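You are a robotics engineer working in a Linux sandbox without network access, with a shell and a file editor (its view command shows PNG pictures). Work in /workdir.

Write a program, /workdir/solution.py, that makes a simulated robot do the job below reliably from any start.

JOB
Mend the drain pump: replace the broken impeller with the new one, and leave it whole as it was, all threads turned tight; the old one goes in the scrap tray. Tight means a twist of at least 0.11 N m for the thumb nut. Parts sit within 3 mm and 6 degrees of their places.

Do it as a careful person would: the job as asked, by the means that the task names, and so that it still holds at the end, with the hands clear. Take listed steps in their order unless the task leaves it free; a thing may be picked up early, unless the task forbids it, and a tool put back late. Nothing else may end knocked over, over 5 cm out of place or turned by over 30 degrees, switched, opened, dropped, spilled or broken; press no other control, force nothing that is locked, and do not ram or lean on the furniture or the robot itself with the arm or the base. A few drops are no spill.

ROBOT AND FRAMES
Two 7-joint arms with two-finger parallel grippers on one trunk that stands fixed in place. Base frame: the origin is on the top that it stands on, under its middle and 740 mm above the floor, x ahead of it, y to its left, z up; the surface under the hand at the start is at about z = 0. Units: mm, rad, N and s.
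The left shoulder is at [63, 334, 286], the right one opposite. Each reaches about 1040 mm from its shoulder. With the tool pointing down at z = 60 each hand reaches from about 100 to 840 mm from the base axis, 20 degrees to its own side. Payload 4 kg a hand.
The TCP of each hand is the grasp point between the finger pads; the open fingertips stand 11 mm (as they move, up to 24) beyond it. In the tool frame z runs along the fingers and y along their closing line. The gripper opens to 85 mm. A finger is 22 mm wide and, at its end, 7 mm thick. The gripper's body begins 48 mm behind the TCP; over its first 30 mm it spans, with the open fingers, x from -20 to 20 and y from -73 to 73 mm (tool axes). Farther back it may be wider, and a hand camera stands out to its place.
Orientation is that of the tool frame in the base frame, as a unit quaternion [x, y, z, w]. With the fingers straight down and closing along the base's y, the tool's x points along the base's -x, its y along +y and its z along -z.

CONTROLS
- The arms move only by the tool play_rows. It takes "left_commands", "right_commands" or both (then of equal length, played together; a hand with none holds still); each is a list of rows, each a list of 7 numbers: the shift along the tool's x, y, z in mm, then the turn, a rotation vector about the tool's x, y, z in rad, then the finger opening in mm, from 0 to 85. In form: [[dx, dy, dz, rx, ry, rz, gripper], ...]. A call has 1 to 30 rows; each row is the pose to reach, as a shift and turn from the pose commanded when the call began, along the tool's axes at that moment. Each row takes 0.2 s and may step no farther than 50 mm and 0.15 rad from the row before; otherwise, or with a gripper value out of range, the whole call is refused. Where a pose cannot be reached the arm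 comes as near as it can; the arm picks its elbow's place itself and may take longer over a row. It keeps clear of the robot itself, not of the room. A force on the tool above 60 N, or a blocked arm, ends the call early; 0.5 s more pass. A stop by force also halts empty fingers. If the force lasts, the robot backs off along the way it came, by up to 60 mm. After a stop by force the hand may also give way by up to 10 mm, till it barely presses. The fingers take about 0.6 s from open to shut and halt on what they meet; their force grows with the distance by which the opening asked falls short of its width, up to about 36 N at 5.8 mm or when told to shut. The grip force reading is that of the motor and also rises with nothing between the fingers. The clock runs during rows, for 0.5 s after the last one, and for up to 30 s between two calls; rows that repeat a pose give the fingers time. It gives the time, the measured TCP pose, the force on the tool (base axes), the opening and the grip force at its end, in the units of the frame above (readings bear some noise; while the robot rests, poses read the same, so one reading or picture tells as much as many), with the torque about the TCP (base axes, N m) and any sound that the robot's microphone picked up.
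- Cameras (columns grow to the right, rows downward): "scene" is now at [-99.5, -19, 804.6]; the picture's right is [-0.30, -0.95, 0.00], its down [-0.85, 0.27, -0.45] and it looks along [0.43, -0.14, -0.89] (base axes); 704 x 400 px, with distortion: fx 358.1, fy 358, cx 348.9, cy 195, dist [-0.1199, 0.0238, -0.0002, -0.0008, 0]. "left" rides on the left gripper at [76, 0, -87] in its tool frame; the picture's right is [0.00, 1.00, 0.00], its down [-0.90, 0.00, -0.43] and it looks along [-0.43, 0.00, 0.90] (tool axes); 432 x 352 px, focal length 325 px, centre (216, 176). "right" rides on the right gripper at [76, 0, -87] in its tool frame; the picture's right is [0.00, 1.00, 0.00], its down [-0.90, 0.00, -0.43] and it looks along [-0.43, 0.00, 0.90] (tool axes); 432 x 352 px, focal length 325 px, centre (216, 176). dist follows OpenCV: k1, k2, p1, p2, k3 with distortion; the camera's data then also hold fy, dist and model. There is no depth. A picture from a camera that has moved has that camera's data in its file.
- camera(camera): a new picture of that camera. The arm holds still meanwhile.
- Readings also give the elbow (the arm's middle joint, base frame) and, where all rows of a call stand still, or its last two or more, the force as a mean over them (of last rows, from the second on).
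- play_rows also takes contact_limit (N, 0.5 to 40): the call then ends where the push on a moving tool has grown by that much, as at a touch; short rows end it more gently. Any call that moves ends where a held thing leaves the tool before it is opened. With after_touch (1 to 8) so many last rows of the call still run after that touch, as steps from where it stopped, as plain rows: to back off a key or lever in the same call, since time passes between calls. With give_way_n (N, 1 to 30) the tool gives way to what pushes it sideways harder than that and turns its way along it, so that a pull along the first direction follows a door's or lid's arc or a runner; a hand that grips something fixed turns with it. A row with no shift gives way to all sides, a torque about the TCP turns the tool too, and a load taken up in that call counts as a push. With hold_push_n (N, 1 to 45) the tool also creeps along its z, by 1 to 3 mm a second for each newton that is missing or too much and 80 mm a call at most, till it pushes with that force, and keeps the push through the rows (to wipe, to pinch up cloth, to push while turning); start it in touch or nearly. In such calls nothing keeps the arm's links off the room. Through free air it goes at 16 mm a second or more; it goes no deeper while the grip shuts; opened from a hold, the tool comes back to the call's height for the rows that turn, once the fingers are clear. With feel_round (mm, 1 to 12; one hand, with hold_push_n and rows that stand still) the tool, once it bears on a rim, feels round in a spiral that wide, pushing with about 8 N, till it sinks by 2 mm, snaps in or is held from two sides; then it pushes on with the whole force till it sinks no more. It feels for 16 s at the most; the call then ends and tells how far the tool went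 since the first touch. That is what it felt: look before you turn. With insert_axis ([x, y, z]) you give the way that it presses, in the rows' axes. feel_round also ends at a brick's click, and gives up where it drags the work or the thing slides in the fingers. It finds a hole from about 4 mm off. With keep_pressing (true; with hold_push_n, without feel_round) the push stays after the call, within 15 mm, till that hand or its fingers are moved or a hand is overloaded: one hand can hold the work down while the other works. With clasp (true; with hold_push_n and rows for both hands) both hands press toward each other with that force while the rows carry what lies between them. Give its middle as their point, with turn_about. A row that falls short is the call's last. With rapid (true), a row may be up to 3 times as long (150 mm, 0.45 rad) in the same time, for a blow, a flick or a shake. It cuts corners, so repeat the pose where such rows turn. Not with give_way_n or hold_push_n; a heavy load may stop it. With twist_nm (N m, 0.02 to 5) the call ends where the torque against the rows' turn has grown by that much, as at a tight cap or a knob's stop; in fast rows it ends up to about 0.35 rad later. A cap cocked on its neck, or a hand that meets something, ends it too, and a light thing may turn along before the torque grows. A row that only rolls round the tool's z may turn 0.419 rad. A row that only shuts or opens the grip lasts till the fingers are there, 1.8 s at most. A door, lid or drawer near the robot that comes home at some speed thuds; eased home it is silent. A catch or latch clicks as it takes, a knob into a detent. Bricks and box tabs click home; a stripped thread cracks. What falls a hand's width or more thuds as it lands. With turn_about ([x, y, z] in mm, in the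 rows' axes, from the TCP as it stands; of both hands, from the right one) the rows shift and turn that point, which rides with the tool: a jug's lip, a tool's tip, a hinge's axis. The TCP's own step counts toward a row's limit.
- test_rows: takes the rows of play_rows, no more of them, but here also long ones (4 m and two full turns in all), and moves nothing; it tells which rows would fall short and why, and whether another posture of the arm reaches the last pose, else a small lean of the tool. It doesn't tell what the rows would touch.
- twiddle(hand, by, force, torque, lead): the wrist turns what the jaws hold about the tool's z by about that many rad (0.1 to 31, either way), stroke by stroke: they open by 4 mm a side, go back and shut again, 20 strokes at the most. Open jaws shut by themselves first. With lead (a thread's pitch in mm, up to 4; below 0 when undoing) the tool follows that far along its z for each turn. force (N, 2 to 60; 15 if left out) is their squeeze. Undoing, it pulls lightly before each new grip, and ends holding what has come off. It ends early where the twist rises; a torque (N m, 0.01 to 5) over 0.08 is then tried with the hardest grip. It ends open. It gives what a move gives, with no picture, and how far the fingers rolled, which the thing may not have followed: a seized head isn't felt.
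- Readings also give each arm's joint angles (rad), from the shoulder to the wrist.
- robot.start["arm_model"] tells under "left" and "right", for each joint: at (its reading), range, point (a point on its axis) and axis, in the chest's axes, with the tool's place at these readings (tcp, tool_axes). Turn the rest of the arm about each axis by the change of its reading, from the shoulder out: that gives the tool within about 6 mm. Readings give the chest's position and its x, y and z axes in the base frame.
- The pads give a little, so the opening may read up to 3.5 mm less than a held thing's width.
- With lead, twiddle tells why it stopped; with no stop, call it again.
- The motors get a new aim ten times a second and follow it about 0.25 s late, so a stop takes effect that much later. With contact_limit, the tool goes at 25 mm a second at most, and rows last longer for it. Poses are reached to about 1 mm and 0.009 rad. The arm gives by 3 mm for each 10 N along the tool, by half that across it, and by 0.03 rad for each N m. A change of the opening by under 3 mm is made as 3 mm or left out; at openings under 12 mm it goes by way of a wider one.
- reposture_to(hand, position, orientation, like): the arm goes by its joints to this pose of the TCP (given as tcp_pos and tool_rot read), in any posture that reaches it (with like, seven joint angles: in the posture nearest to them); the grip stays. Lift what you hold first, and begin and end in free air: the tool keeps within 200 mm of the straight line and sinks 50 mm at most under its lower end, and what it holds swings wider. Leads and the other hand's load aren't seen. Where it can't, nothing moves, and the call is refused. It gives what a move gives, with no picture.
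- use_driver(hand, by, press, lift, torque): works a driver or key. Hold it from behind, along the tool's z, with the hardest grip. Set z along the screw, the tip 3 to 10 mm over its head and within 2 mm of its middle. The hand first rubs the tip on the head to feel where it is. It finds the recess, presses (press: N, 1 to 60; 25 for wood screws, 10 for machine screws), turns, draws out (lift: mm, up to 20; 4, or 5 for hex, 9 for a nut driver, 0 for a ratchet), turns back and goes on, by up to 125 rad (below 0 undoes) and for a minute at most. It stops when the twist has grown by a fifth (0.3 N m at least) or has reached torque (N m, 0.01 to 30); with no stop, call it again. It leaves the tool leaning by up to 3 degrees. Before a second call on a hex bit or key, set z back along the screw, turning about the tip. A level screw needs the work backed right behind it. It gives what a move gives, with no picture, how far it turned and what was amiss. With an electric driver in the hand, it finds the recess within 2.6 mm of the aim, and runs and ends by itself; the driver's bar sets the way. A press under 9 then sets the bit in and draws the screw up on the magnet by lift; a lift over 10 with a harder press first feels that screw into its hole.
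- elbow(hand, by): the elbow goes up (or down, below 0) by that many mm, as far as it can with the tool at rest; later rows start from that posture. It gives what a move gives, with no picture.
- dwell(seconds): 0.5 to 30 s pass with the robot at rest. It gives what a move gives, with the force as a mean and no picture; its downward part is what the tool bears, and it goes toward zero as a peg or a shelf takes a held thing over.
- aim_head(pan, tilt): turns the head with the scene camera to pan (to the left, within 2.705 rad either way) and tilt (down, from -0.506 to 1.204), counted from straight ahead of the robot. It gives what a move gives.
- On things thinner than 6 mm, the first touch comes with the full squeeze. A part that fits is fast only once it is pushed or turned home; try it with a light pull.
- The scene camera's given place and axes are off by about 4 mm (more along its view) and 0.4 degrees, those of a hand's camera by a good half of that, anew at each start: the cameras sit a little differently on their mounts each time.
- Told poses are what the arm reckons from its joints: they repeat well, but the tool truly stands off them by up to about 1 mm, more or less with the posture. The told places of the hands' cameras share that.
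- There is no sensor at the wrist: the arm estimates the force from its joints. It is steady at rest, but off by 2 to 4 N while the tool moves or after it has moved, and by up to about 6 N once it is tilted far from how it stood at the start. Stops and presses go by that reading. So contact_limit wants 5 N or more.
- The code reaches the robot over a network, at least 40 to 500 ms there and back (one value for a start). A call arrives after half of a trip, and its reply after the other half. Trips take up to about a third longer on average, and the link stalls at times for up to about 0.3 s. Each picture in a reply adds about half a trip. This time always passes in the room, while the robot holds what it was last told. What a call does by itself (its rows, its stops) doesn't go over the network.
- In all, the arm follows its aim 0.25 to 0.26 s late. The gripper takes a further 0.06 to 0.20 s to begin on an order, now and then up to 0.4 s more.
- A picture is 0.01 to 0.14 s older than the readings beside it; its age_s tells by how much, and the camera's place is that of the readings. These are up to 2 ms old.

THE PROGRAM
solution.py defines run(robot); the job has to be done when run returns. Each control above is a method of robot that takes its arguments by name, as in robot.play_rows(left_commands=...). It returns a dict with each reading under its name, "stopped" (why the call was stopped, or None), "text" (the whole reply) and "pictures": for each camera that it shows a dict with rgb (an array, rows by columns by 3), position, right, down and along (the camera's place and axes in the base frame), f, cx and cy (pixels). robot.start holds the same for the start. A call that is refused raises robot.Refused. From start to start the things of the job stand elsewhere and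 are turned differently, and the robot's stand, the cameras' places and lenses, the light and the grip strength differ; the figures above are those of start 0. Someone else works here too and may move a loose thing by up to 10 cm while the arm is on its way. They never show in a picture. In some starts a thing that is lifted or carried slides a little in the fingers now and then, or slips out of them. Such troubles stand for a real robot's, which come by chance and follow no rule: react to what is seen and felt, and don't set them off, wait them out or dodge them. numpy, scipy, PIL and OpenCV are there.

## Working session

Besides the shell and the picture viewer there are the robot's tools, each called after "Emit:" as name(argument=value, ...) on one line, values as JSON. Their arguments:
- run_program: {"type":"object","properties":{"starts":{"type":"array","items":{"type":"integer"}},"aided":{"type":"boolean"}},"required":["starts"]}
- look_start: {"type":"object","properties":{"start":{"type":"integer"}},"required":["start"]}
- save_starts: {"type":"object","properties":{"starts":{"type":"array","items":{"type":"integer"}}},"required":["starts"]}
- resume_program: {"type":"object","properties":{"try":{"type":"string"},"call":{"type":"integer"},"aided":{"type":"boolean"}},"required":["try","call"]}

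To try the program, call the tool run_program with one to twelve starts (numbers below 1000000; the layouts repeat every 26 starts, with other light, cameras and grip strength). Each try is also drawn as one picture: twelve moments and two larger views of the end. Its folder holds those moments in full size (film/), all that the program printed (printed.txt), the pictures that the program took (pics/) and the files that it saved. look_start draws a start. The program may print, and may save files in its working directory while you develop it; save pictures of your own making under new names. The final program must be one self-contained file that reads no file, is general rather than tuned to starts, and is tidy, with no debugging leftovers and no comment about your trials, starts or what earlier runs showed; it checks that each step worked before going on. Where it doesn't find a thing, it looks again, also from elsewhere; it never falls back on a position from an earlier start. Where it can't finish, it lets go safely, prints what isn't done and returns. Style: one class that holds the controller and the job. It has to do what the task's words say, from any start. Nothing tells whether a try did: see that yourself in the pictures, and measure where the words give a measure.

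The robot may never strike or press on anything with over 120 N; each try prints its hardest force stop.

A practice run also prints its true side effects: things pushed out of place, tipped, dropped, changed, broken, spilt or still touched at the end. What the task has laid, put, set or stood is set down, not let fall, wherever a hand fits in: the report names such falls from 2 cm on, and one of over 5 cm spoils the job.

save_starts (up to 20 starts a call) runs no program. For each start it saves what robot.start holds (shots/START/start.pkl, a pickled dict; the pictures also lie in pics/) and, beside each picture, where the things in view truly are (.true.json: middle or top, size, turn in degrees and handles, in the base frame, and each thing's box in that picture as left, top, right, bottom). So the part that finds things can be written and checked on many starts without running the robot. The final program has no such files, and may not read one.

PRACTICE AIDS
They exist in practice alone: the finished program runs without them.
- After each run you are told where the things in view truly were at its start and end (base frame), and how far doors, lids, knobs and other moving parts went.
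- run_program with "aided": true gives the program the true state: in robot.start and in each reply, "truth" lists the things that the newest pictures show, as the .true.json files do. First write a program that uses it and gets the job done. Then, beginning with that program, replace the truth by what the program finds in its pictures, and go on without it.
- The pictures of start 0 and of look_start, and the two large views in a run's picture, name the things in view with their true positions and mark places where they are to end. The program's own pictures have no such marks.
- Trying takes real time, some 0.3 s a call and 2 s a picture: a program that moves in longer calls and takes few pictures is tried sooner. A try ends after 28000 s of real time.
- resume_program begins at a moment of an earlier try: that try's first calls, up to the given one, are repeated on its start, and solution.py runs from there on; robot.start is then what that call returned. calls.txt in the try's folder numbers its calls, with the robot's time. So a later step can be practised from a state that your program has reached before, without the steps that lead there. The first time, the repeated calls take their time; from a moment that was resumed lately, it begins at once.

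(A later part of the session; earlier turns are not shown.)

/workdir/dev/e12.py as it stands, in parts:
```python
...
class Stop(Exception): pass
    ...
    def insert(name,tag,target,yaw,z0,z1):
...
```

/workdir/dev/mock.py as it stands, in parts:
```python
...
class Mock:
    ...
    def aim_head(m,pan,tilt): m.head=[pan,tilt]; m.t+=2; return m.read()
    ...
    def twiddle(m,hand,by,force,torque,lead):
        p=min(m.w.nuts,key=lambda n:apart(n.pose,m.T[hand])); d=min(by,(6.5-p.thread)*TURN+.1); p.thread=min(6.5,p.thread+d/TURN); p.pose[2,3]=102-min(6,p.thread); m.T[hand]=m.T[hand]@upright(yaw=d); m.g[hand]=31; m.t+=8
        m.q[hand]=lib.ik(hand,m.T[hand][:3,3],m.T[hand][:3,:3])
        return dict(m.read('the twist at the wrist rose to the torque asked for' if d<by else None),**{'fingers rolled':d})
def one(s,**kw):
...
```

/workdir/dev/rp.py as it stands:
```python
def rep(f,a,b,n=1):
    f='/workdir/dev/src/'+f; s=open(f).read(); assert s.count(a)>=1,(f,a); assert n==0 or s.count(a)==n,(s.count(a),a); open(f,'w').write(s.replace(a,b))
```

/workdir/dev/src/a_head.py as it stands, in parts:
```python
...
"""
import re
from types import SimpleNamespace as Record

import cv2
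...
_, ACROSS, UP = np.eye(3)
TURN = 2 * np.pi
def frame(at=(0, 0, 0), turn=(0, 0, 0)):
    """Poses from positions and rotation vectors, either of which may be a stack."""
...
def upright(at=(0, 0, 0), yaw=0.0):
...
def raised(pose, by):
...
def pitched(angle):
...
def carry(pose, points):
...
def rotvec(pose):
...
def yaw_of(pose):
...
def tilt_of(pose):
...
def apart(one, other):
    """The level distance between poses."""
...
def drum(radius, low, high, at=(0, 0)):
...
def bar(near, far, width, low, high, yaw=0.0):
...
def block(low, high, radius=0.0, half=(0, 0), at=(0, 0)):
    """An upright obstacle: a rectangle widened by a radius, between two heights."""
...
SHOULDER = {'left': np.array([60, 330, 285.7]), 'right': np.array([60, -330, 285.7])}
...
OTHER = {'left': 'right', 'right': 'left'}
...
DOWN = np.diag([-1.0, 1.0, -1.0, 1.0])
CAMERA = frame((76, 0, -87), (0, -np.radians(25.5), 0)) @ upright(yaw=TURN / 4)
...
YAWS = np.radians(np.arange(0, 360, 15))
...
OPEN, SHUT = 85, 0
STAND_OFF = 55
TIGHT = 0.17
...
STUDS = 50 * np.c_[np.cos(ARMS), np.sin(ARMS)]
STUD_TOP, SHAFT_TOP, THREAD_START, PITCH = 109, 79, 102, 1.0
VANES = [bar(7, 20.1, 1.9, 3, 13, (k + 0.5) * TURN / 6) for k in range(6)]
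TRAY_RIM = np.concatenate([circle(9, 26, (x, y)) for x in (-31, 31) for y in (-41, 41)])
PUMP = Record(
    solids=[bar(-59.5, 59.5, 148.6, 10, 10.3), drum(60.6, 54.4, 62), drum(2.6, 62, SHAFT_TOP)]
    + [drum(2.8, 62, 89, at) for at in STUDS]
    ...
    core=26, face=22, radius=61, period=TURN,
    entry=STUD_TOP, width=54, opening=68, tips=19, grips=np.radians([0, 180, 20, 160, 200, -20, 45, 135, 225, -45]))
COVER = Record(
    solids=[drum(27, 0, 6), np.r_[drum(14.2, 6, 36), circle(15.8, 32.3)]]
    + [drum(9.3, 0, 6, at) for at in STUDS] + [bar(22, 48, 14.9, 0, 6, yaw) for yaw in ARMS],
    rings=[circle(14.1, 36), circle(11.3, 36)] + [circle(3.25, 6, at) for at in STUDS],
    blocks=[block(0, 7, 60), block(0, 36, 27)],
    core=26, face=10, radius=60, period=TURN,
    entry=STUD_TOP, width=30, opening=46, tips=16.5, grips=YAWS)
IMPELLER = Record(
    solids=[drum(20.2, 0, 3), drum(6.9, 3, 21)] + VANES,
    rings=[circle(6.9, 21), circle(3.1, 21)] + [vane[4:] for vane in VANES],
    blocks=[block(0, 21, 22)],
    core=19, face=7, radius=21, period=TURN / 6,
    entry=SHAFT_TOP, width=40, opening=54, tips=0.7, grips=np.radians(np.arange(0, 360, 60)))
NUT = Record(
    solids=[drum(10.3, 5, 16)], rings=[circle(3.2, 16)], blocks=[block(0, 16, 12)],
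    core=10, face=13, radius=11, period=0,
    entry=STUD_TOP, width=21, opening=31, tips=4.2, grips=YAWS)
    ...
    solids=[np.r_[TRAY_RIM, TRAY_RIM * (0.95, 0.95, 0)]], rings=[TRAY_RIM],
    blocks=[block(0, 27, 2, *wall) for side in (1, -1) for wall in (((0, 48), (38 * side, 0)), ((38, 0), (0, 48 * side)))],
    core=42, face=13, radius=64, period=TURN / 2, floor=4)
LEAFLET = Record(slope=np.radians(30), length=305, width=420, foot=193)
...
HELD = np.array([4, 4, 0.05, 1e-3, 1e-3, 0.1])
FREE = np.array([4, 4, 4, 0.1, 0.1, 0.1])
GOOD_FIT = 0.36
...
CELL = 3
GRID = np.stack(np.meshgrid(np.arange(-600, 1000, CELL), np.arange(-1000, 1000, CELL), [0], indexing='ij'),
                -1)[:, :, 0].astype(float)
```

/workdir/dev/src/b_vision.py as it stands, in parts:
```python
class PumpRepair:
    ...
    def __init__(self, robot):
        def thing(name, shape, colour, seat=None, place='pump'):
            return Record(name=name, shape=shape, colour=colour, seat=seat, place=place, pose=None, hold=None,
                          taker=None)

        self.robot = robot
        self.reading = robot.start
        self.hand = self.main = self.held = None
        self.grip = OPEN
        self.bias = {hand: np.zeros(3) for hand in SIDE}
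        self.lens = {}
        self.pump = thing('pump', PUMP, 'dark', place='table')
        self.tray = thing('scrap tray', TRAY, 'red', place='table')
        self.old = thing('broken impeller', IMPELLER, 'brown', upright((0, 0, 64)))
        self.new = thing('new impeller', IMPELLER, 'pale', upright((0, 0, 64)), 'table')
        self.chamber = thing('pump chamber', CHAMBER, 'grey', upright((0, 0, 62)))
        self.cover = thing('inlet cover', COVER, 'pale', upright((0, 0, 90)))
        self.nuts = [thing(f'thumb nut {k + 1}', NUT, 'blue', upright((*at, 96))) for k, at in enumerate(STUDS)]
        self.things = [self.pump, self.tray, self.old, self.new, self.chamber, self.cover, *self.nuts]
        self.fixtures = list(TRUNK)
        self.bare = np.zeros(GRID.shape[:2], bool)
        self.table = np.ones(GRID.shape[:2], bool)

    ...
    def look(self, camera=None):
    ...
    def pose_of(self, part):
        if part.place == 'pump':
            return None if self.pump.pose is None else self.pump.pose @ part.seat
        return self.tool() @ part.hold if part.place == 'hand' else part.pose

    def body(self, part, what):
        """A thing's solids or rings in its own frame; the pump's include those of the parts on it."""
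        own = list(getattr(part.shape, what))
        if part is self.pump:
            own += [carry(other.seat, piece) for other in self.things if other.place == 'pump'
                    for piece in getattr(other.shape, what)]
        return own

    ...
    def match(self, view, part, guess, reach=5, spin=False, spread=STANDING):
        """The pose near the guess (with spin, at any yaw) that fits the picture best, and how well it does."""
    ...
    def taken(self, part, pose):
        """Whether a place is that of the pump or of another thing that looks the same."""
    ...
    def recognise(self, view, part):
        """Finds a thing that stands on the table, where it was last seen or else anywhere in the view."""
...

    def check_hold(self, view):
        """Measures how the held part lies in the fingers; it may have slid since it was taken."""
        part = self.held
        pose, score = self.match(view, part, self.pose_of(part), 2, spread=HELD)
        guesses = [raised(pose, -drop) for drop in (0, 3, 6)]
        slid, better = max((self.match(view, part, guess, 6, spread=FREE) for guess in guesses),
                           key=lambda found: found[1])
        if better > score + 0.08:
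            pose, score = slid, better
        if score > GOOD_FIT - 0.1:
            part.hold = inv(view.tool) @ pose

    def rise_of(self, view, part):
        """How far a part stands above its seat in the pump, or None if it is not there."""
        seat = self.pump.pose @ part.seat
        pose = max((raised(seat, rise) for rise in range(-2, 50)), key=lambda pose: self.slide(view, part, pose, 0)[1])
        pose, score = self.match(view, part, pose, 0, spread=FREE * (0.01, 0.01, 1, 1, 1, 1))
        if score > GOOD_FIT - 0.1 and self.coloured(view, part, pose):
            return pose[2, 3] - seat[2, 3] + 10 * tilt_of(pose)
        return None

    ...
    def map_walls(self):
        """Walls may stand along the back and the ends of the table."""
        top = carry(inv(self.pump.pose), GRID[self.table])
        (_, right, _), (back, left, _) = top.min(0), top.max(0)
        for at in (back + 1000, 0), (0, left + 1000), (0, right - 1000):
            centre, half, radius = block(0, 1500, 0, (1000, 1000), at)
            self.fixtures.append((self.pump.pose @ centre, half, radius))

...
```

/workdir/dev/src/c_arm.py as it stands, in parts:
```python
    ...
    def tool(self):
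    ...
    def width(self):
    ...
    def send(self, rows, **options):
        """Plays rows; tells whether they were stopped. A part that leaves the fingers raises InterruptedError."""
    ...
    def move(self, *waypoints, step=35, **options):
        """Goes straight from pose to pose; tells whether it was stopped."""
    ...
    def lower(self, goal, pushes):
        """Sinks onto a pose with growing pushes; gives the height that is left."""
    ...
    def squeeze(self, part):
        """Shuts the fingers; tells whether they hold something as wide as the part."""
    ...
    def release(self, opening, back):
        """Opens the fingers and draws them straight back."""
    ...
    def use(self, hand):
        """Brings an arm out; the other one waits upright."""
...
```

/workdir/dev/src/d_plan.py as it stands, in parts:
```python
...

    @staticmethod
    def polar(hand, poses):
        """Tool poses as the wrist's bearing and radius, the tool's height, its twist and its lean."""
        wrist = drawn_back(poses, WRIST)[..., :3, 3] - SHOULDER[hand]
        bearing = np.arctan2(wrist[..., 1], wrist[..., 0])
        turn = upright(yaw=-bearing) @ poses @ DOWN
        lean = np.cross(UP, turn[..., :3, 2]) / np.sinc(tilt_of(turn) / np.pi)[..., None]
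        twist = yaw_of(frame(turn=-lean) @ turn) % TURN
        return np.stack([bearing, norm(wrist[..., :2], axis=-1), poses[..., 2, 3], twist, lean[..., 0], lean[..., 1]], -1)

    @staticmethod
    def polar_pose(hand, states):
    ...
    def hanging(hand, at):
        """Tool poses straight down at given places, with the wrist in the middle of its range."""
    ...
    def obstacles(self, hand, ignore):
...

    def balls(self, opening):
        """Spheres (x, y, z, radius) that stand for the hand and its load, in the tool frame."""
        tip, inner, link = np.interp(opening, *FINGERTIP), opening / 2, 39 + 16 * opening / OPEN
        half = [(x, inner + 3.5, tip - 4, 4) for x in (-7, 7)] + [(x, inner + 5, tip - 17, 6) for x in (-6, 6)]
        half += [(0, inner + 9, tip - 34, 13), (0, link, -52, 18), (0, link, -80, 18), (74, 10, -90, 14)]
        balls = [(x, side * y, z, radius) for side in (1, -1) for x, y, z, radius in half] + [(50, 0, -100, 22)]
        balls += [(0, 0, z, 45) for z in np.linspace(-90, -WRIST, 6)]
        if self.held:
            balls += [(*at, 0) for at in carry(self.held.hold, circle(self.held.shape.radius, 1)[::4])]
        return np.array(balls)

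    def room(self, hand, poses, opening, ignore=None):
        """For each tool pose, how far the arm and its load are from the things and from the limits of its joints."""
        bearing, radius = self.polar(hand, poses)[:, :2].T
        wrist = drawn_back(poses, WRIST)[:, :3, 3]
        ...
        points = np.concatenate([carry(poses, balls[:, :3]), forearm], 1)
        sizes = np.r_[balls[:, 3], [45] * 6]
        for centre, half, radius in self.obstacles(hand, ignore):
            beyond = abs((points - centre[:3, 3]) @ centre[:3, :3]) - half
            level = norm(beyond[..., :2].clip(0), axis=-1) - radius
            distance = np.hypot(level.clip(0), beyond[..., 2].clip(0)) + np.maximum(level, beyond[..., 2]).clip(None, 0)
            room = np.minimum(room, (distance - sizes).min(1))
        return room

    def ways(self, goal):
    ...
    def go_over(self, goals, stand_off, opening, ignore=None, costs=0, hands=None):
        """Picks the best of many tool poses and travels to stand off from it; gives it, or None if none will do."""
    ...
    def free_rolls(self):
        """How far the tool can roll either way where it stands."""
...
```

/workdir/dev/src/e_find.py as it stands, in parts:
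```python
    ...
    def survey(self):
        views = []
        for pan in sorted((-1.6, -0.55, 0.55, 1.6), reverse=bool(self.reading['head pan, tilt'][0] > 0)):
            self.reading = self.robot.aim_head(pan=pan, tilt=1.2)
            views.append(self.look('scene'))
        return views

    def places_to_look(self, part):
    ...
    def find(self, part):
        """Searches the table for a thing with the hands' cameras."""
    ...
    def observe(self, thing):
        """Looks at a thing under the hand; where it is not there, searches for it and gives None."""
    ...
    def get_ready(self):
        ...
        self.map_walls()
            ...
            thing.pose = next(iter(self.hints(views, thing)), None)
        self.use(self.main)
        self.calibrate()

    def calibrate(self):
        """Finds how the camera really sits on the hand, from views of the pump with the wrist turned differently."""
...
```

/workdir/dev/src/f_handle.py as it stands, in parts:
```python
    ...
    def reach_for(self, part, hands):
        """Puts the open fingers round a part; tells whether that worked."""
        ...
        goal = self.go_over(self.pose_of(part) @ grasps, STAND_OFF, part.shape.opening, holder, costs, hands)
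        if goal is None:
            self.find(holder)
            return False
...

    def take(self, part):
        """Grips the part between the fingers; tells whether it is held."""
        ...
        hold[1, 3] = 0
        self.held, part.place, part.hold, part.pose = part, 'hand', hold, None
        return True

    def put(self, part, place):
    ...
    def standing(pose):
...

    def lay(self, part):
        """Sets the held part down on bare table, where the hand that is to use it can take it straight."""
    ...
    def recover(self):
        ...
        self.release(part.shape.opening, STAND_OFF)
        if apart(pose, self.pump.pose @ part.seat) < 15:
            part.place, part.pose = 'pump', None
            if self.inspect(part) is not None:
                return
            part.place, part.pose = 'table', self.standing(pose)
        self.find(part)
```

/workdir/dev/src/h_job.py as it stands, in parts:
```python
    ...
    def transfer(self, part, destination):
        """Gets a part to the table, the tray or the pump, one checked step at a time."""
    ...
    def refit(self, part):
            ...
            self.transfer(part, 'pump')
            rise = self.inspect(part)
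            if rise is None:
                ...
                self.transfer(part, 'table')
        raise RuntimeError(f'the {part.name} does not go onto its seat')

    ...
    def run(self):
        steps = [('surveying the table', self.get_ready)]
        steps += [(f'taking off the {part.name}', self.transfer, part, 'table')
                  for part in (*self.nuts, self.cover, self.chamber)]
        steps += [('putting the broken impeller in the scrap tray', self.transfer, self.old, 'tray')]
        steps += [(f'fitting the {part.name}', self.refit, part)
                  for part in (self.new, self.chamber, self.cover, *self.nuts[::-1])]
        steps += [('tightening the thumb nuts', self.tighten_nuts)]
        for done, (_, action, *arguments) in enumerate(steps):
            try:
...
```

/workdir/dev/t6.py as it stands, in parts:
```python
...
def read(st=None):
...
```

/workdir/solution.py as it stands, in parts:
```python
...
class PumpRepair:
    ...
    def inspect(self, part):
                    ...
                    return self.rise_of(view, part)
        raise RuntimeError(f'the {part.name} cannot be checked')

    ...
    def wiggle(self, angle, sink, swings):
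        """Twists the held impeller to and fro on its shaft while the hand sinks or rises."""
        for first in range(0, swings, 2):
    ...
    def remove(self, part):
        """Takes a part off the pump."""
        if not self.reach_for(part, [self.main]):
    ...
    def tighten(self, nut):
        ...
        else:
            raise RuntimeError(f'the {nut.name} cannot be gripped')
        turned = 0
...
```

View /workdir/dev/a.png

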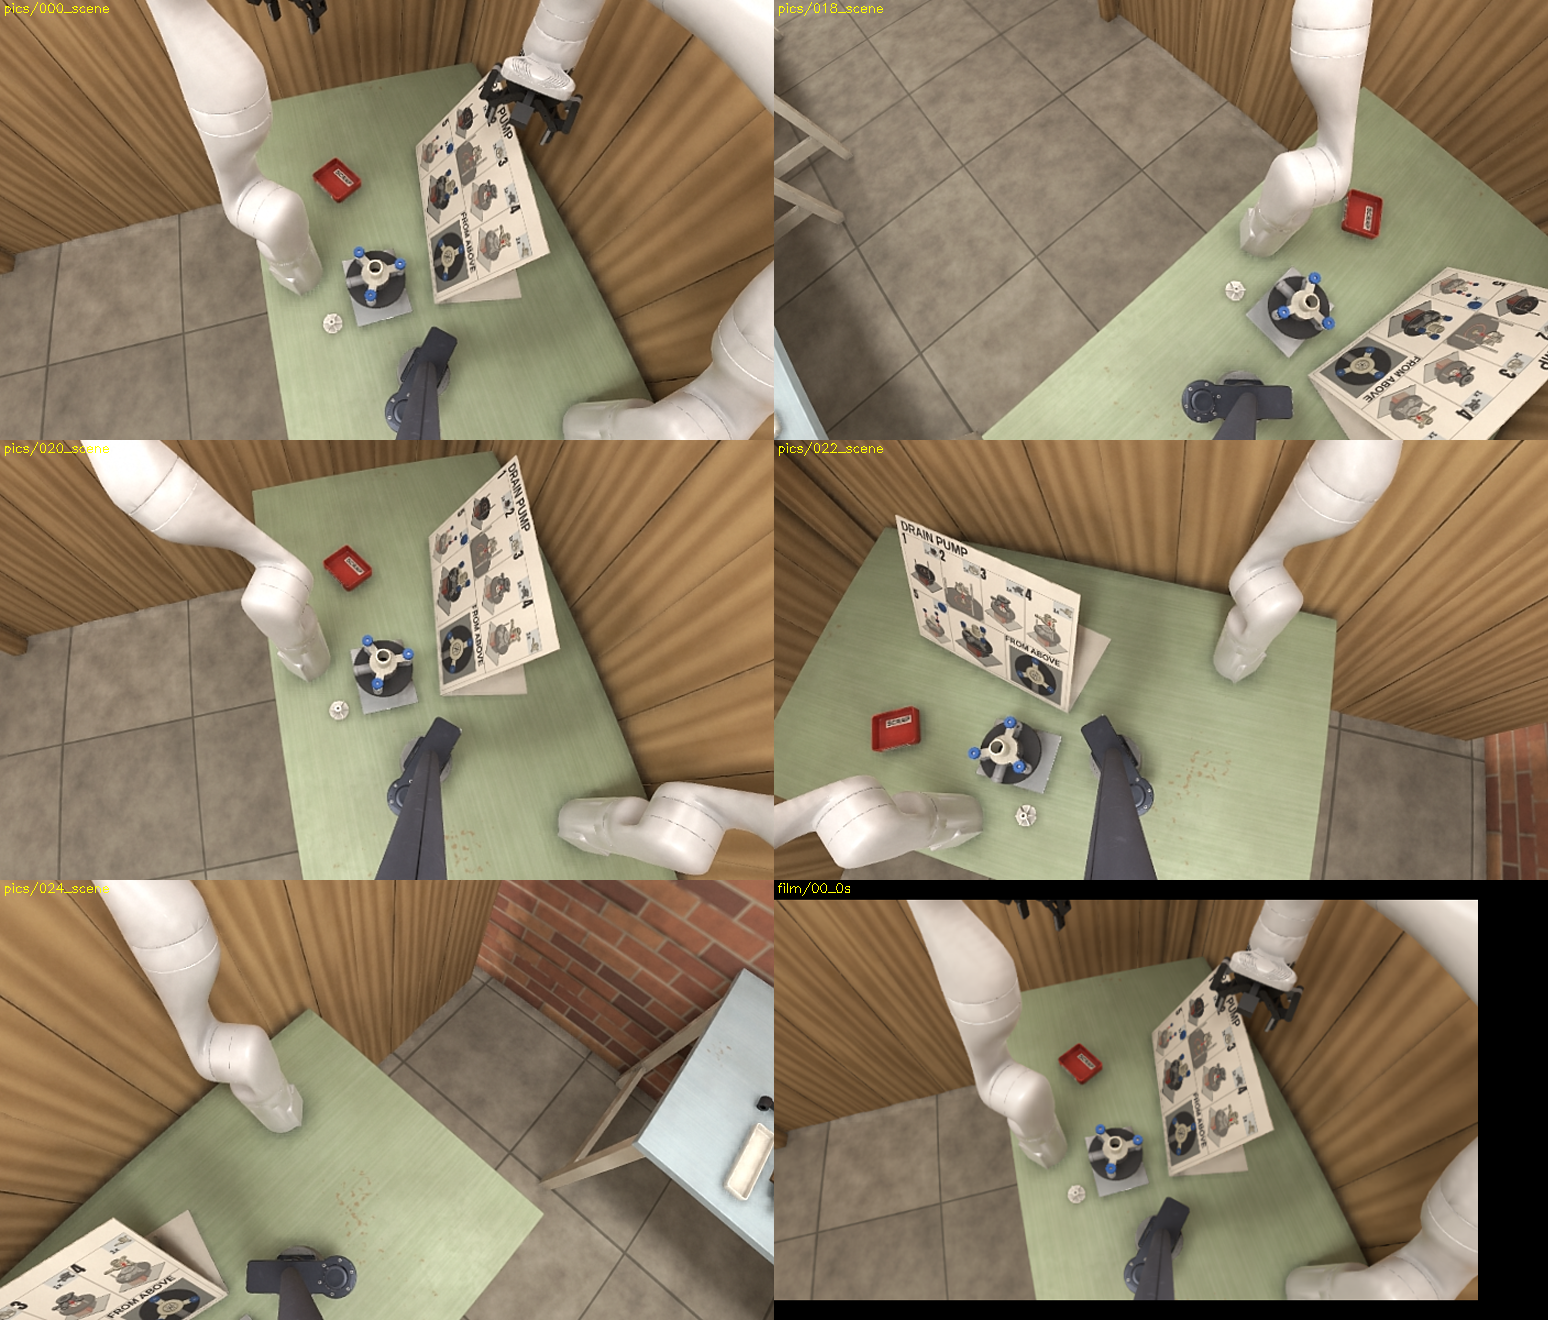

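```bash
cd /workdir/dev && cp -r src src_018 && cat > /tmp/ed1.py <<'E'
import sys; sys.path.insert(0,'/workdir/dev')
from rp import rep
import re
# ---- head
rep('a_head.py',"entry=STUD_TOP, width=30, opening=46, tips=16.5, grips=YAWS)","entry=STUD_TOP, width=30, opening=46, tips=16.5, grips=YAWS[abs(np.sin(2 * YAWS)) > 0.8])")
rep('a_head.py',"tips=19, grips=np.radians([0, 180, 20, 160, 200, -20, 45, 135, 225, -45]))","tips=19, grips=np.radians([20, -20, 45, -45, 135, -135, 160, -160]))")
rep('a_head.py',"""            return Record(name=name, shape=shape, colour=colour, seat=seat, place=place, pose=None, hold=None,
                          taker=None)""","""            return Record(name=name, shape=shape, colour=colour, seat=seat, place=place, rise=0, pose=None,
                          hold=None, taker=None)""")
rep('a_head.py',"self.hand = self.main = self.held = None","self.hand = self.main = self.held = self.home = None")
rep('a_head.py',"""    blocks=[block(0, 27, 2, *wall) for side in (1, -1) for wall in (((0, 48), (38 * side, 0)), ((38, 0), (0, 48 * side)))],
""","""    blocks=[block(0, 27, 2, (0, 48), (x, 0)) for x in (-38, 38)] + [block(0, 27, 2, (38, 0), (0, y)) for y in (-48, 48)],
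""")
rep('a_head.py',"""    solids=[bar(-59.5, 59.5, 148.6, 10, 10.3), drum(60.6, 54.4, 62)""","""    solids=[PLATE, drum(60.6, 54.4, 62)""")
rep('a_head.py',"VANES = [","PLATE = bar(-59.5, 59.5, 148.6, 10, 10.3)\nVANES = [")
# ---- vision
rep('b_vision.py',"return None if self.pump.pose is None else self.pump.pose @ part.seat","return None if self.pump.pose is None else self.pump.pose @ raised(part.seat, part.rise)")
rep('b_vision.py',"own += [carry(other.seat, piece) for other in self.things if other.place == 'pump'","own += [carry(raised(other.seat, other.rise), piece) for other in self.things if other.place == 'pump'")
s=open('/workdir/dev/src/b_vision.py').read()
a=s.index("    def check_hold("); b=s.index("    def rise_of(")
rep('b_vision.py',s[a:b],'''    def check_hold(self, view):
        """Measures how the held part lies in the fingers; it may have slid down or tipped since it was taken."""
        part = self.held
        pads = view.tool @ frame(15 * UP)
        gripped = inv(self.pose_of(part)) @ pads
        fits = [self.match(view, part, self.pose_of(part), 2, spread=HELD)]
        for drop, tip in product((0, 3, 6), (0, 0.2, -0.2, 0.4, -0.4)):
            pose, score = self.match(view, part, raised(pads @ pitched(tip) @ inv(gripped), -drop), 6, spread=FREE)
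            fits.append((pose, score - 0.07 - 0.02 * apart(pose @ gripped, pads)))
        pose, score = max(fits, key=lambda found: found[1])
        if score > GOOD_FIT - 0.1:
            part.hold = inv(view.tool) @ pose

''')
rep('a_head.py',"import re\n","import re\nfrom itertools import product\n")
rep('b_vision.py','''        """Walls may stand along the back and the ends of the table."""''','''        """Walls may stand along the back and the ends of the table; the elbows keep farther from them."""''')
rep('b_vision.py','''        for at in (back + 1000, 0), (0, left + 1000), (0, right - 1000):
            centre, half, radius = block(0, 1500, 0, (1000, 1000), at)
''','''        for at, (low, margin) in product(((back + 1000, 0), (0, left + 1000), (0, right - 1000)), ((0, 0), (560, 100))):
            centre, half, radius = block(low, 1500, margin, (1000, 1000), at)
''')
# ---- plan
rep('d_plan.py','''        sizes = np.r_[balls[:, 3], [45] * 6]
        for centre, half, radius in self.obstacles(hand, ignore):
            beyond = abs((points - centre[:3, 3]) @ centre[:3, :3]) - half
            level = norm(beyond[..., :2].clip(0), axis=-1) - radius
            distance = np.hypot(level.clip(0), beyond[..., 2].clip(0)) + np.maximum(level, beyond[..., 2]).clip(None, 0)
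            room = np.minimum(room, (distance - sizes).min(1))
        return room
''','''        distances = self.distances(points, self.obstacles(hand, ignore))
        return np.minimum(room, (distances - np.r_[balls[:, 3], [45] * 6]).min(1))
''')
rep('d_plan.py','''    def balls(self, opening):''','''    @staticmethod
    def distances(points, blocks):
        """How far each point is from the nearest block; below 0 inside."""
        least = np.inf
        for centre, half, radius in blocks:
            x, y, z = np.moveaxis(abs((points - centre[:3, 3]) @ centre[:3, :3]) - half, -1, 0)
            level = np.hypot(x.clip(0), y.clip(0)) - radius
            least = np.minimum(least, np.hypot(level.clip(0), z.clip(0)) + np.maximum(level, z).clip(None, 0))
        return least

    def balls(self, opening):''')
# ---- find
rep('e_find.py','''        views = []
        for pan in sorted((-1.6, -0.55, 0.55, 1.6), reverse=bool(self.reading['head pan, tilt'][0] > 0)):
            self.reading = self.robot.aim_head(pan=pan, tilt=1.2)
            views.append(self.look('scene'))
        return views
''','''        views, (ahead, _) = [], self.reading['head pan, tilt']
        for pan in -1.6, -0.55, 0.55, 1.6:
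            self.robot.aim_head(pan=pan, tilt=1.2)
            views.append(self.look('scene'))
        self.reading = self.robot.aim_head(pan=ahead, tilt=1.2)
        return views
''')
rep('e_find.py','''        self.use(self.main)
        self.calibrate()
''','''        self.use(self.main)
        self.calibrate()
        self.home = self.pump.pose
''')
# ---- handle
rep('f_handle.py',"self.held, part.place, part.hold, part.pose = part, 'hand', hold, None","self.held, part.place, part.hold, part.pose, part.rise = part, 'hand', hold, None, 0")
s=open('/workdir/dev/src/f_handle.py').read()
a=s.index("    def lay("); b=s.index("        if goal is None:\n            raise RuntimeError(f'there is no free")
rep('f_handle.py',s[a:b],'''    def spots(self, part, bare):
        """Free places for a part and their costs: near the pump, roomy and easy to reach for the hands concerned."""
        shape, pump = part.shape, self.pump.pose[:3, 3]
        free = (CELL * cv2.distanceTransform(np.uint8(bare), cv2.DIST_L2, 5) - shape.radius)[::6, ::6]
        away = norm(GRID[::6, ::6] - pump, axis=2)
        spots, free, away = (values[(free > 14) & (away < 700)] for values in (GRID[::6, ::6], free, away))
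        if not len(spots):
            raise RuntimeError(f'there is no free place for the {part.name}')
        costs = 0.03 * away - 0.3 * free.clip(None, 35)
        grasps = [(part.taker or self.main, frame())]
        if grasps[0][0] != self.hand:
            grasps.append((self.hand, pitched(np.arcsin(part.hold[0, 2]))))
        for hand, lean in grasps:
            tools = self.hanging(hand, spots + 25 * UP)
            ease = np.sort([self.room(hand, tools @ upright(yaw=roll) @ lean, shape.opening) for roll in ROLLS], 0)[-2]
            costs += 100 * (ease < 3) - 0.4 * ease.clip(None, 30)
        for share in 0.3, 0.55, 0.8:
            between = self.hanging(self.main, pump + share * (spots - pump) + 200 * UP)
            costs += 12 * (self.room(self.main, between, shape.opening) < 0)
        return spots, costs

    def lay(self, part):
        """Sets the held part down on bare table, keeping the best places for larger parts that are yet to come."""
        shape, bare = part.shape, self.bare.copy()
        for thing in self.things:
            if thing.place == 'table' and thing.pose is not None:
                bare &= norm(GRID - thing.pose[:3, 3], axis=2) > thing.shape.radius
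        for thing in self.chamber, self.cover:
            if thing.place == 'pump' == self.old.place:
                spots, costs = self.spots(thing, bare)
                bare &= norm(GRID - spots[costs.argmin()], axis=2) > thing.shape.radius + 6
        spots, costs = self.spots(part, bare)
        best = np.argsort(costs)[:150]
        places = upright(spots[best, None], YAWS).reshape(-1, 4, 4)
        goal = self.go_over(places @ inv(part.hold), STAND_OFF, shape.opening, costs=np.repeat(costs[best], len(YAWS)))
''')
rep('a_head.py',"LEANS = ","ROLLS = np.radians([-100, -50, 0, 50, 100])\nLEANS = ")
s=open('/workdir/dev/src/f_handle.py').read()
a=s.index("        if apart(pose, self.pump.pose @ part.seat) < 15:")
rep('f_handle.py',s[a:],'''        if apart(pose, self.pump.pose @ part.seat) < 15:
            self.inspect(part)
        else:
            self.find(part)

''')
E
python /tmp/ed1.py && cat > src/g_pump.py <<'E'
    # ------------------------------------------------------------------ work on the pump

    def inspect(self, part):
        """Looks from above how far a part stands over its seat in the pump; if it is not there, searches for it."""
        part.place, part.pose, part.rise = 'pump', None, 0
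        for _ in range(3):
            goals = upright(self.pose_of(part)[:3, 3] * (1, 1, 0) + 180 * UP, YAWS) @ DOWN
            near = self.hand == self.main and norm(self.tool()[:3, 3] - goals[0, :3, 3]) < 45
            there = near or self.go_over(goals, 0, part.shape.opening, hands=[self.main]) is not None
            if there and (view := self.observe(self.pump)):
                break
        else:
            raise RuntimeError(f'the {part.name} cannot be checked')
        rise = self.rise_of(view, part)
        if rise is None:
            part.place, part.pose = 'table', self.standing(self.pose_of(part))
            self.find(part)
        elif rise > 2.5:
            part.rise = rise

    def shift_pump(self, goal):
        """Drags the pump to a pose nearby, holding it by the inlet's tube."""
        for _ in range(4):
            if not 2 < np.hypot(apart(goal, self.pump.pose), 50 * yaw_of(inv(goal) @ self.pump.pose)) < 40:
                return
            if self.reach_for(self.cover, [self.main]):
                before = self.tool()
                if self.squeeze(self.cover):
                    self.move(goal @ inv(self.pump.pose) @ before, step=2, contact_limit=15)
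                self.pump.pose = self.standing(self.tool() @ inv(before) @ self.pump.pose)
                self.release(COVER.opening, STAND_OFF)
                self.observe(self.pump)

    def make_room(self):
        """Moves the pump a little if a nut stands too near an arm's column for the hand to turn there."""
        shifts = np.array([(x, y, 0) for x, y in product(range(-32, 33, 4), repeat=2) if np.hypot(x, y) < 33])
        poses = frame(shifts) @ self.pump.pose
        nuts = carry(poses, np.c_[STUDS, [0] * 3])[..., :2]
        space = norm(nuts - SHOULDER[OTHER[self.main]][:2], axis=2).min(1)
        rim = carry(poses, np.linspace(PLATE[[0, 1, 3, 2]], PLATE[[1, 3, 2, 0]], 8).reshape(-1, 3))
        free = self.distances(rim, self.obstacles(self.main, self.pump)).min(1)
        steps = norm(shifts, axis=1)
        if space[steps.argmin()] < 127:
            costs = steps + 5 * (137 - space).clip(0) + 0.5 * (40 - free).clip(0) + 20 * (8 - free).clip(0)
            self.shift_pump(poses[costs.argmin()])

    def roll(self, angle, opening, sink=0.0):
        """Sets the fingers, then rolls and sinks the tool slowly till it rests; tells whether it got there."""
        goal = self.tool() @ upright(yaw=angle)
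        shares = np.r_[np.linspace(0, 1, int(abs(angle) / 0.19) + 2), 1]
        stopped = self.send([[0, 0, share * sink, 0, 0, share * angle, opening] for share in shares])
        return not stopped and norm(rotvec(inv(self.tool()) @ goal)) < 0.15

    def spin(self, nut, height):
        """Runs the nut between the open fingers along its thread by a height; tells whether each stroke took it."""
        angle, opening = -TURN * height / PITCH, NUT.opening - 3
        back, forth = self.free_rolls()[::int(np.sign(angle))]
        if abs(forth - back) < 0.3:
            raise RuntimeError(f'there is no room to turn the {nut.name}')
        strokes = int(np.ceil(angle / (forth - back)))
        for stroke in range(strokes):
            if not self.roll(-angle / strokes if stroke else back, opening):
                return False
            if stroke % 4 == 1 and self.recognise(self.look(), self.pump) and apart(self.tool(), self.pose_of(nut)) > 5:
                return False
            if not self.roll(angle / strokes, SHUT, -height / strokes) or abs(self.width() - NUT.width) > 3:
                return False
        return self.roll(-angle / strokes / 2, opening)

    def wiggle(self, angle, sink, swings):
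        """Twists the held impeller to and fro on its shaft while the hand sinks or rises."""
        turns = angle * np.sin(np.linspace(0, TURN, 13)[1:])
        for _ in range(0, swings, 2):
            if self.send([[0, 0, sink * (k + 1) / 6 / swings, 0, 0, turn, SHUT] for k, turn in enumerate(turns)]):
                return

    def remove(self, part):
        """Takes a part off the pump."""
        if not self.reach_for(part, [self.main]):
            return
        if part.shape is NUT:
            if not self.spin(part, max(THREAD_START - self.pose_of(part)[2, 3], 0) + 1.3):
                self.put(part, 'pump')
                self.inspect(part)
                return
            part.rise = max(part.rise, THREAD_START - part.seat[2, 3])
            self.recognise(self.look(), self.pump)
        seated, before = self.tool(), self.pump.pose
        if not self.take(part):
            self.inspect(part)
            return
        clear = raised(seated, max(STUD_TOP + 8 - self.pose_of(part)[2, 3], 8))
        if part.shape is IMPELLER:
            self.wiggle(0.55, part.seat[2, 3] - SHAFT_TOP - 3, 12)
        for push in 7, 9:
            if not self.move(clear, step=4, contact_limit=push):
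                break
        risen = self.tool()[2, 3] > clear[2, 3] - 3
        if risen and self.recognise(self.look(), self.pump) and apart(before, self.pump.pose) < 6:
            self.move(raised(self.tool(), 22))
        else:
            self.lower(seated, (8,))
            self.put(part, 'pump')
            self.inspect(part)

    def enter(self, part, seat):
        """Lowers the held part onto its studs or shaft; tells whether they went into it."""
        def over(height):
            return raised(self.pump.pose @ seat @ inv(part.hold), height - seat[2, 3])

        entry = part.shape.entry
        for _ in range(4):
            self.move(over(entry + 8), step=8, contact_limit=8)
            view = self.look()
            self.check_hold(view)
            if not self.recognise(view, self.pump) or apart(over(entry), self.tool()) > 6 or tilt_of(part.hold) > 0.06:
                break
            self.move(over(entry + 5), over(entry + 2), step=3)
            self.lower(over(seat[2, 3]), (6,))
            if self.pose_of(part)[2, 3] < entry - 2.5:
                return True
        self.move(raised(self.tool(), HOVER - self.pose_of(part)[2, 3]))
        return False

    def install(self, part):
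        """Puts the held part on the pump and brings it home; lays it down for a new grip if that does not work."""
        shape, goal = part.shape, None
        rest = THREAD_START if shape is NUT else part.seat[2, 3]
        seats = upright((*part.seat[:2, 3], rest), np.arange(0, TURN - 0.01, shape.period) if shape.period else YAWS)
        goals = self.pump.pose @ seats @ inv(part.hold)
        if self.hand == self.main and tilt_of(part.hold) < 0.06:
            costs = 0.05 * apart(goals @ CAMERA, self.pump.pose)
            goal = self.go_over(goals, HOVER - rest, shape.opening, self.pump, costs)
        if goal is None:
            self.lay(part)
            return
        seat, before = seats[abs(goals - goal).sum((1, 2)).argmin()], self.pump.pose
        if not self.observe(self.pump) or apart(before, self.pump.pose) > 10 or tilt_of(part.hold) > 0.06:
            return
        if not self.enter(part, seat):
            self.lay(part)
            return

        def gap():
            return self.pose_of(part)[2, 3] - rest

        if shape is NUT:
            self.held, part.place, part.rise = None, 'pump', 0
            self.spin(part, part.seat[2, 3] - rest + 0.3)
        else:
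            for push in 8, 10, 12:
                if gap() > 1.2:
                    self.move(raised(self.tool(), 2))
                    self.lower(raised(self.tool(), -gap()), (push,))
        if shape is IMPELLER:
            if gap() > 1.2:
                self.wiggle(0.3, gap() + 2, 2 * int(gap() / 3 + 1))
            self.lower(raised(self.tool(), -gap()), (16,))
        self.put(part, 'pump')

    def tighten(self, nut):
        """Turns a nut until the torque is reached; gives how far it went, or infinity if it did not get tight."""
        if not any(self.reach_for(nut, [self.main]) for _ in range(5)):
            raise RuntimeError(f'the {nut.name} cannot be gripped')
        turned, stopped, elbow = 0, '', self.reading[self.hand + '_elbow'][2]
        while turned < 3 * TURN and not stopped:
            back, forth = self.free_rolls()
            self.roll(max(back, min(forth - 2, 0)), NUT.opening - 3)
            self.reading = self.robot.twiddle(hand=self.hand, by=max(min(forth - back, 1.2), 0.1), force=20,
                                              torque=TIGHT, lead=PITCH)
            turned, stopped = turned + max(abs(self.reading['fingers rolled']), 0.1), self.reading['stopped'] or ''
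            sunk = elbow - self.reading[self.hand + '_elbow'][2]
            if sunk > 30:
                self.reading = self.robot.elbow(hand=self.hand, by=sunk)
        self.release(NUT.opening, STAND_OFF)
        return turned if 'torque' in stopped else np.inf

E
cat > /tmp/ed2.py <<'E'
import sys; sys.path.insert(0,'/workdir/dev')
from rp import rep
rep('a_head.py',"STAND_OFF = 55","STAND_OFF, HOVER = 55, 138")
s=open('/workdir/dev/src/h_job.py').read()
a=s.index("            rise = self.inspect(part)"); b=s.index("        raise RuntimeError(f'the {part.name} does not go onto")
rep('h_job.py',s[a:b],'''            self.inspect(part)
            if part.place == 'pump' and not part.rise:
                return
            if part.shape is not NUT or part.rise > 7.5:
                self.transfer(part, 'table')
            elif part.place == 'pump' and self.reach_for(part, [self.main]):
                self.spin(part, 1 - part.rise)
                self.put(part, 'pump')
''')
rep('h_job.py','''        steps = [('surveying the table', self.get_ready)]
''','''        steps = [('surveying the table', self.get_ready), ('making room to turn the nuts', self.make_room)]
''')
rep('h_job.py','''        steps += [(f'fitting the {part.name}', self.refit, part)
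                  for part in (self.new, self.chamber, self.cover, *self.nuts[::-1])]
        steps += [('tightening the thumb nuts', self.tighten_nuts)]
''','''        steps += [(f'fitting the {part.name}', self.refit, part) for part in (self.new, self.chamber, self.cover)]
        steps += [('making room to turn the nuts', self.make_room)]
        steps += [(f'fitting the {nut.name}', self.refit, nut) for nut in self.nuts[::-1]]
        steps += [('tightening the thumb nuts', self.tighten_nuts)]
        steps += [('moving the pump back to its place', lambda: self.shift_pump(self.home))]
''')
E
python /tmp/ed2.py; grep -n "part.hold = inv(seated)" src_018/g_pump.py
```

```text
52:            part.hold = inv(seated) @ upright((*seated[:2, 3], THREAD_START))Traceback (most recent call last):
  File "/tmp/ed1.py", line 7, in <module>
    rep('a_head.py',"""            return Record(name=name, shape=shape, colour=colour, seat=seat, place=place, pose=None, hold=None,
    ~~~^^^^^^^^^^^^^^^^^^^^^^^^^^^^^^^^^^^^^^^^^^^^^^^^^^^^^^^^^^^^^^^^^^^^^^^^^^^^^^^^^^^^^^^^^^^^^^^^^^^^^^^^^^^^^^^^^^^^^^^^^^^^^^
                              taker=None)""","""            return Record(name=name, shape=shape, colour=colour, seat=seat, place=place, rise=0, pose=None,
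                              ^^^^^^^^^^^^^^^^^^^^^^^^^^^^^^^^^^^^^^^^^^^^^^^^^^^^^^^^^^^^^^^^^^^^^^^^^^^^^^^^^^^^^^^^^^^^^^^^^^^^^^^^^^^^^^^^^^^^^^^^^^^^^
                              hold=None, taker=None)""")
                              ^^^^^^^^^^^^^^^^^^^^^^^^^^
  File "/workdir/dev/rp.py", line 2, in rep
    f='/workdir/dev/src/'+f; s=open(f).read(); assert s.count(a)>=1,(f,a); assert n==0 or s.count(a)==n,(s.count(a),a); open(f,'w').write(s.replace(a,b))
                                                      ^^^^^^^^^^^^^
AssertionError: ('/workdir/dev/src/a_head.py', '            return Record(name=name, shape=shape, colour=colour, seat=seat, place=place, pose=None, hold=None,\n                          taker=None)')
```

```bash
cd /workdir/dev && grep -n -A2 "return Record(name" src/a_head.py | cat -A | cut -c1-140; diff -rq src src_018
```

```text
Files src/a_head.py and src_018/a_head.py differ
Files src/h_job.py and src_018/h_job.py differ
```

```bash
cd /workdir/dev && grep -n "Record(name" src/*.py; wc -l src/*.py; tail -5 src/a_head.py; head -30 src/b_vision.py
```

```text
src/b_vision.py:6:            return Record(name=name, shape=shape, colour=colour, seat=seat, place=place, pose=None, hold=None,
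  156 src/a_head.py
  329 src/b_vision.py
  109 src/c_arm.py
  140 src/d_plan.py
   85 src/e_find.py
  129 src/f_handle.py
  135 src/g_pump.py
   73 src/h_job.py
 1156 total
CELL = 3
GRID = np.stack(np.meshgrid(np.arange(-600, 1000, CELL), np.arange(-1000, 1000, CELL), [0], indexing='ij'),
                -1)[:, :, 0].astype(float)


class PumpRepair:
    """The controller of the two arms and the job that they do."""

    def __init__(self, robot):
        def thing(name, shape, colour, seat=None, place='pump'):
            return Record(name=name, shape=shape, colour=colour, seat=seat, place=place, pose=None, hold=None,
                          taker=None)

        self.robot = robot
        self.reading = robot.start
        self.hand = self.main = self.held = None
        self.grip = OPEN
        self.bias = {hand: np.zeros(3) for hand in SIDE}
        self.lens = {}
        self.pump = thing('pump', PUMP, 'dark', place='table')
        self.tray = thing('scrap tray', TRAY, 'red', place='table')
        self.old = thing('broken impeller', IMPELLER, 'brown', upright((0, 0, 64)))
        self.new = thing('new impeller', IMPELLER, 'pale', upright((0, 0, 64)), 'table')
        self.chamber = thing('pump chamber', CHAMBER, 'grey', upright((0, 0, 62)))
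        self.cover = thing('inlet cover', COVER, 'pale', upright((0, 0, 90)))
        self.nuts = [thing(f'thumb nut {k + 1}', NUT, 'blue', upright((*at, 96))) for k, at in enumerate(STUDS)]
        self.things = [self.pump, self.tray, self.old, self.new, self.chamber, self.cover, *self.nuts]
        self.fixtures = list(TRUNK)
        self.bare = np.zeros(GRID.shape[:2], bool)
        self.table = np.ones(GRID.shape[:2], bool)

    # ------------------------------------------------------------------ pictures

    def look(self, camera=None):
        camera = camera or self.hand
```

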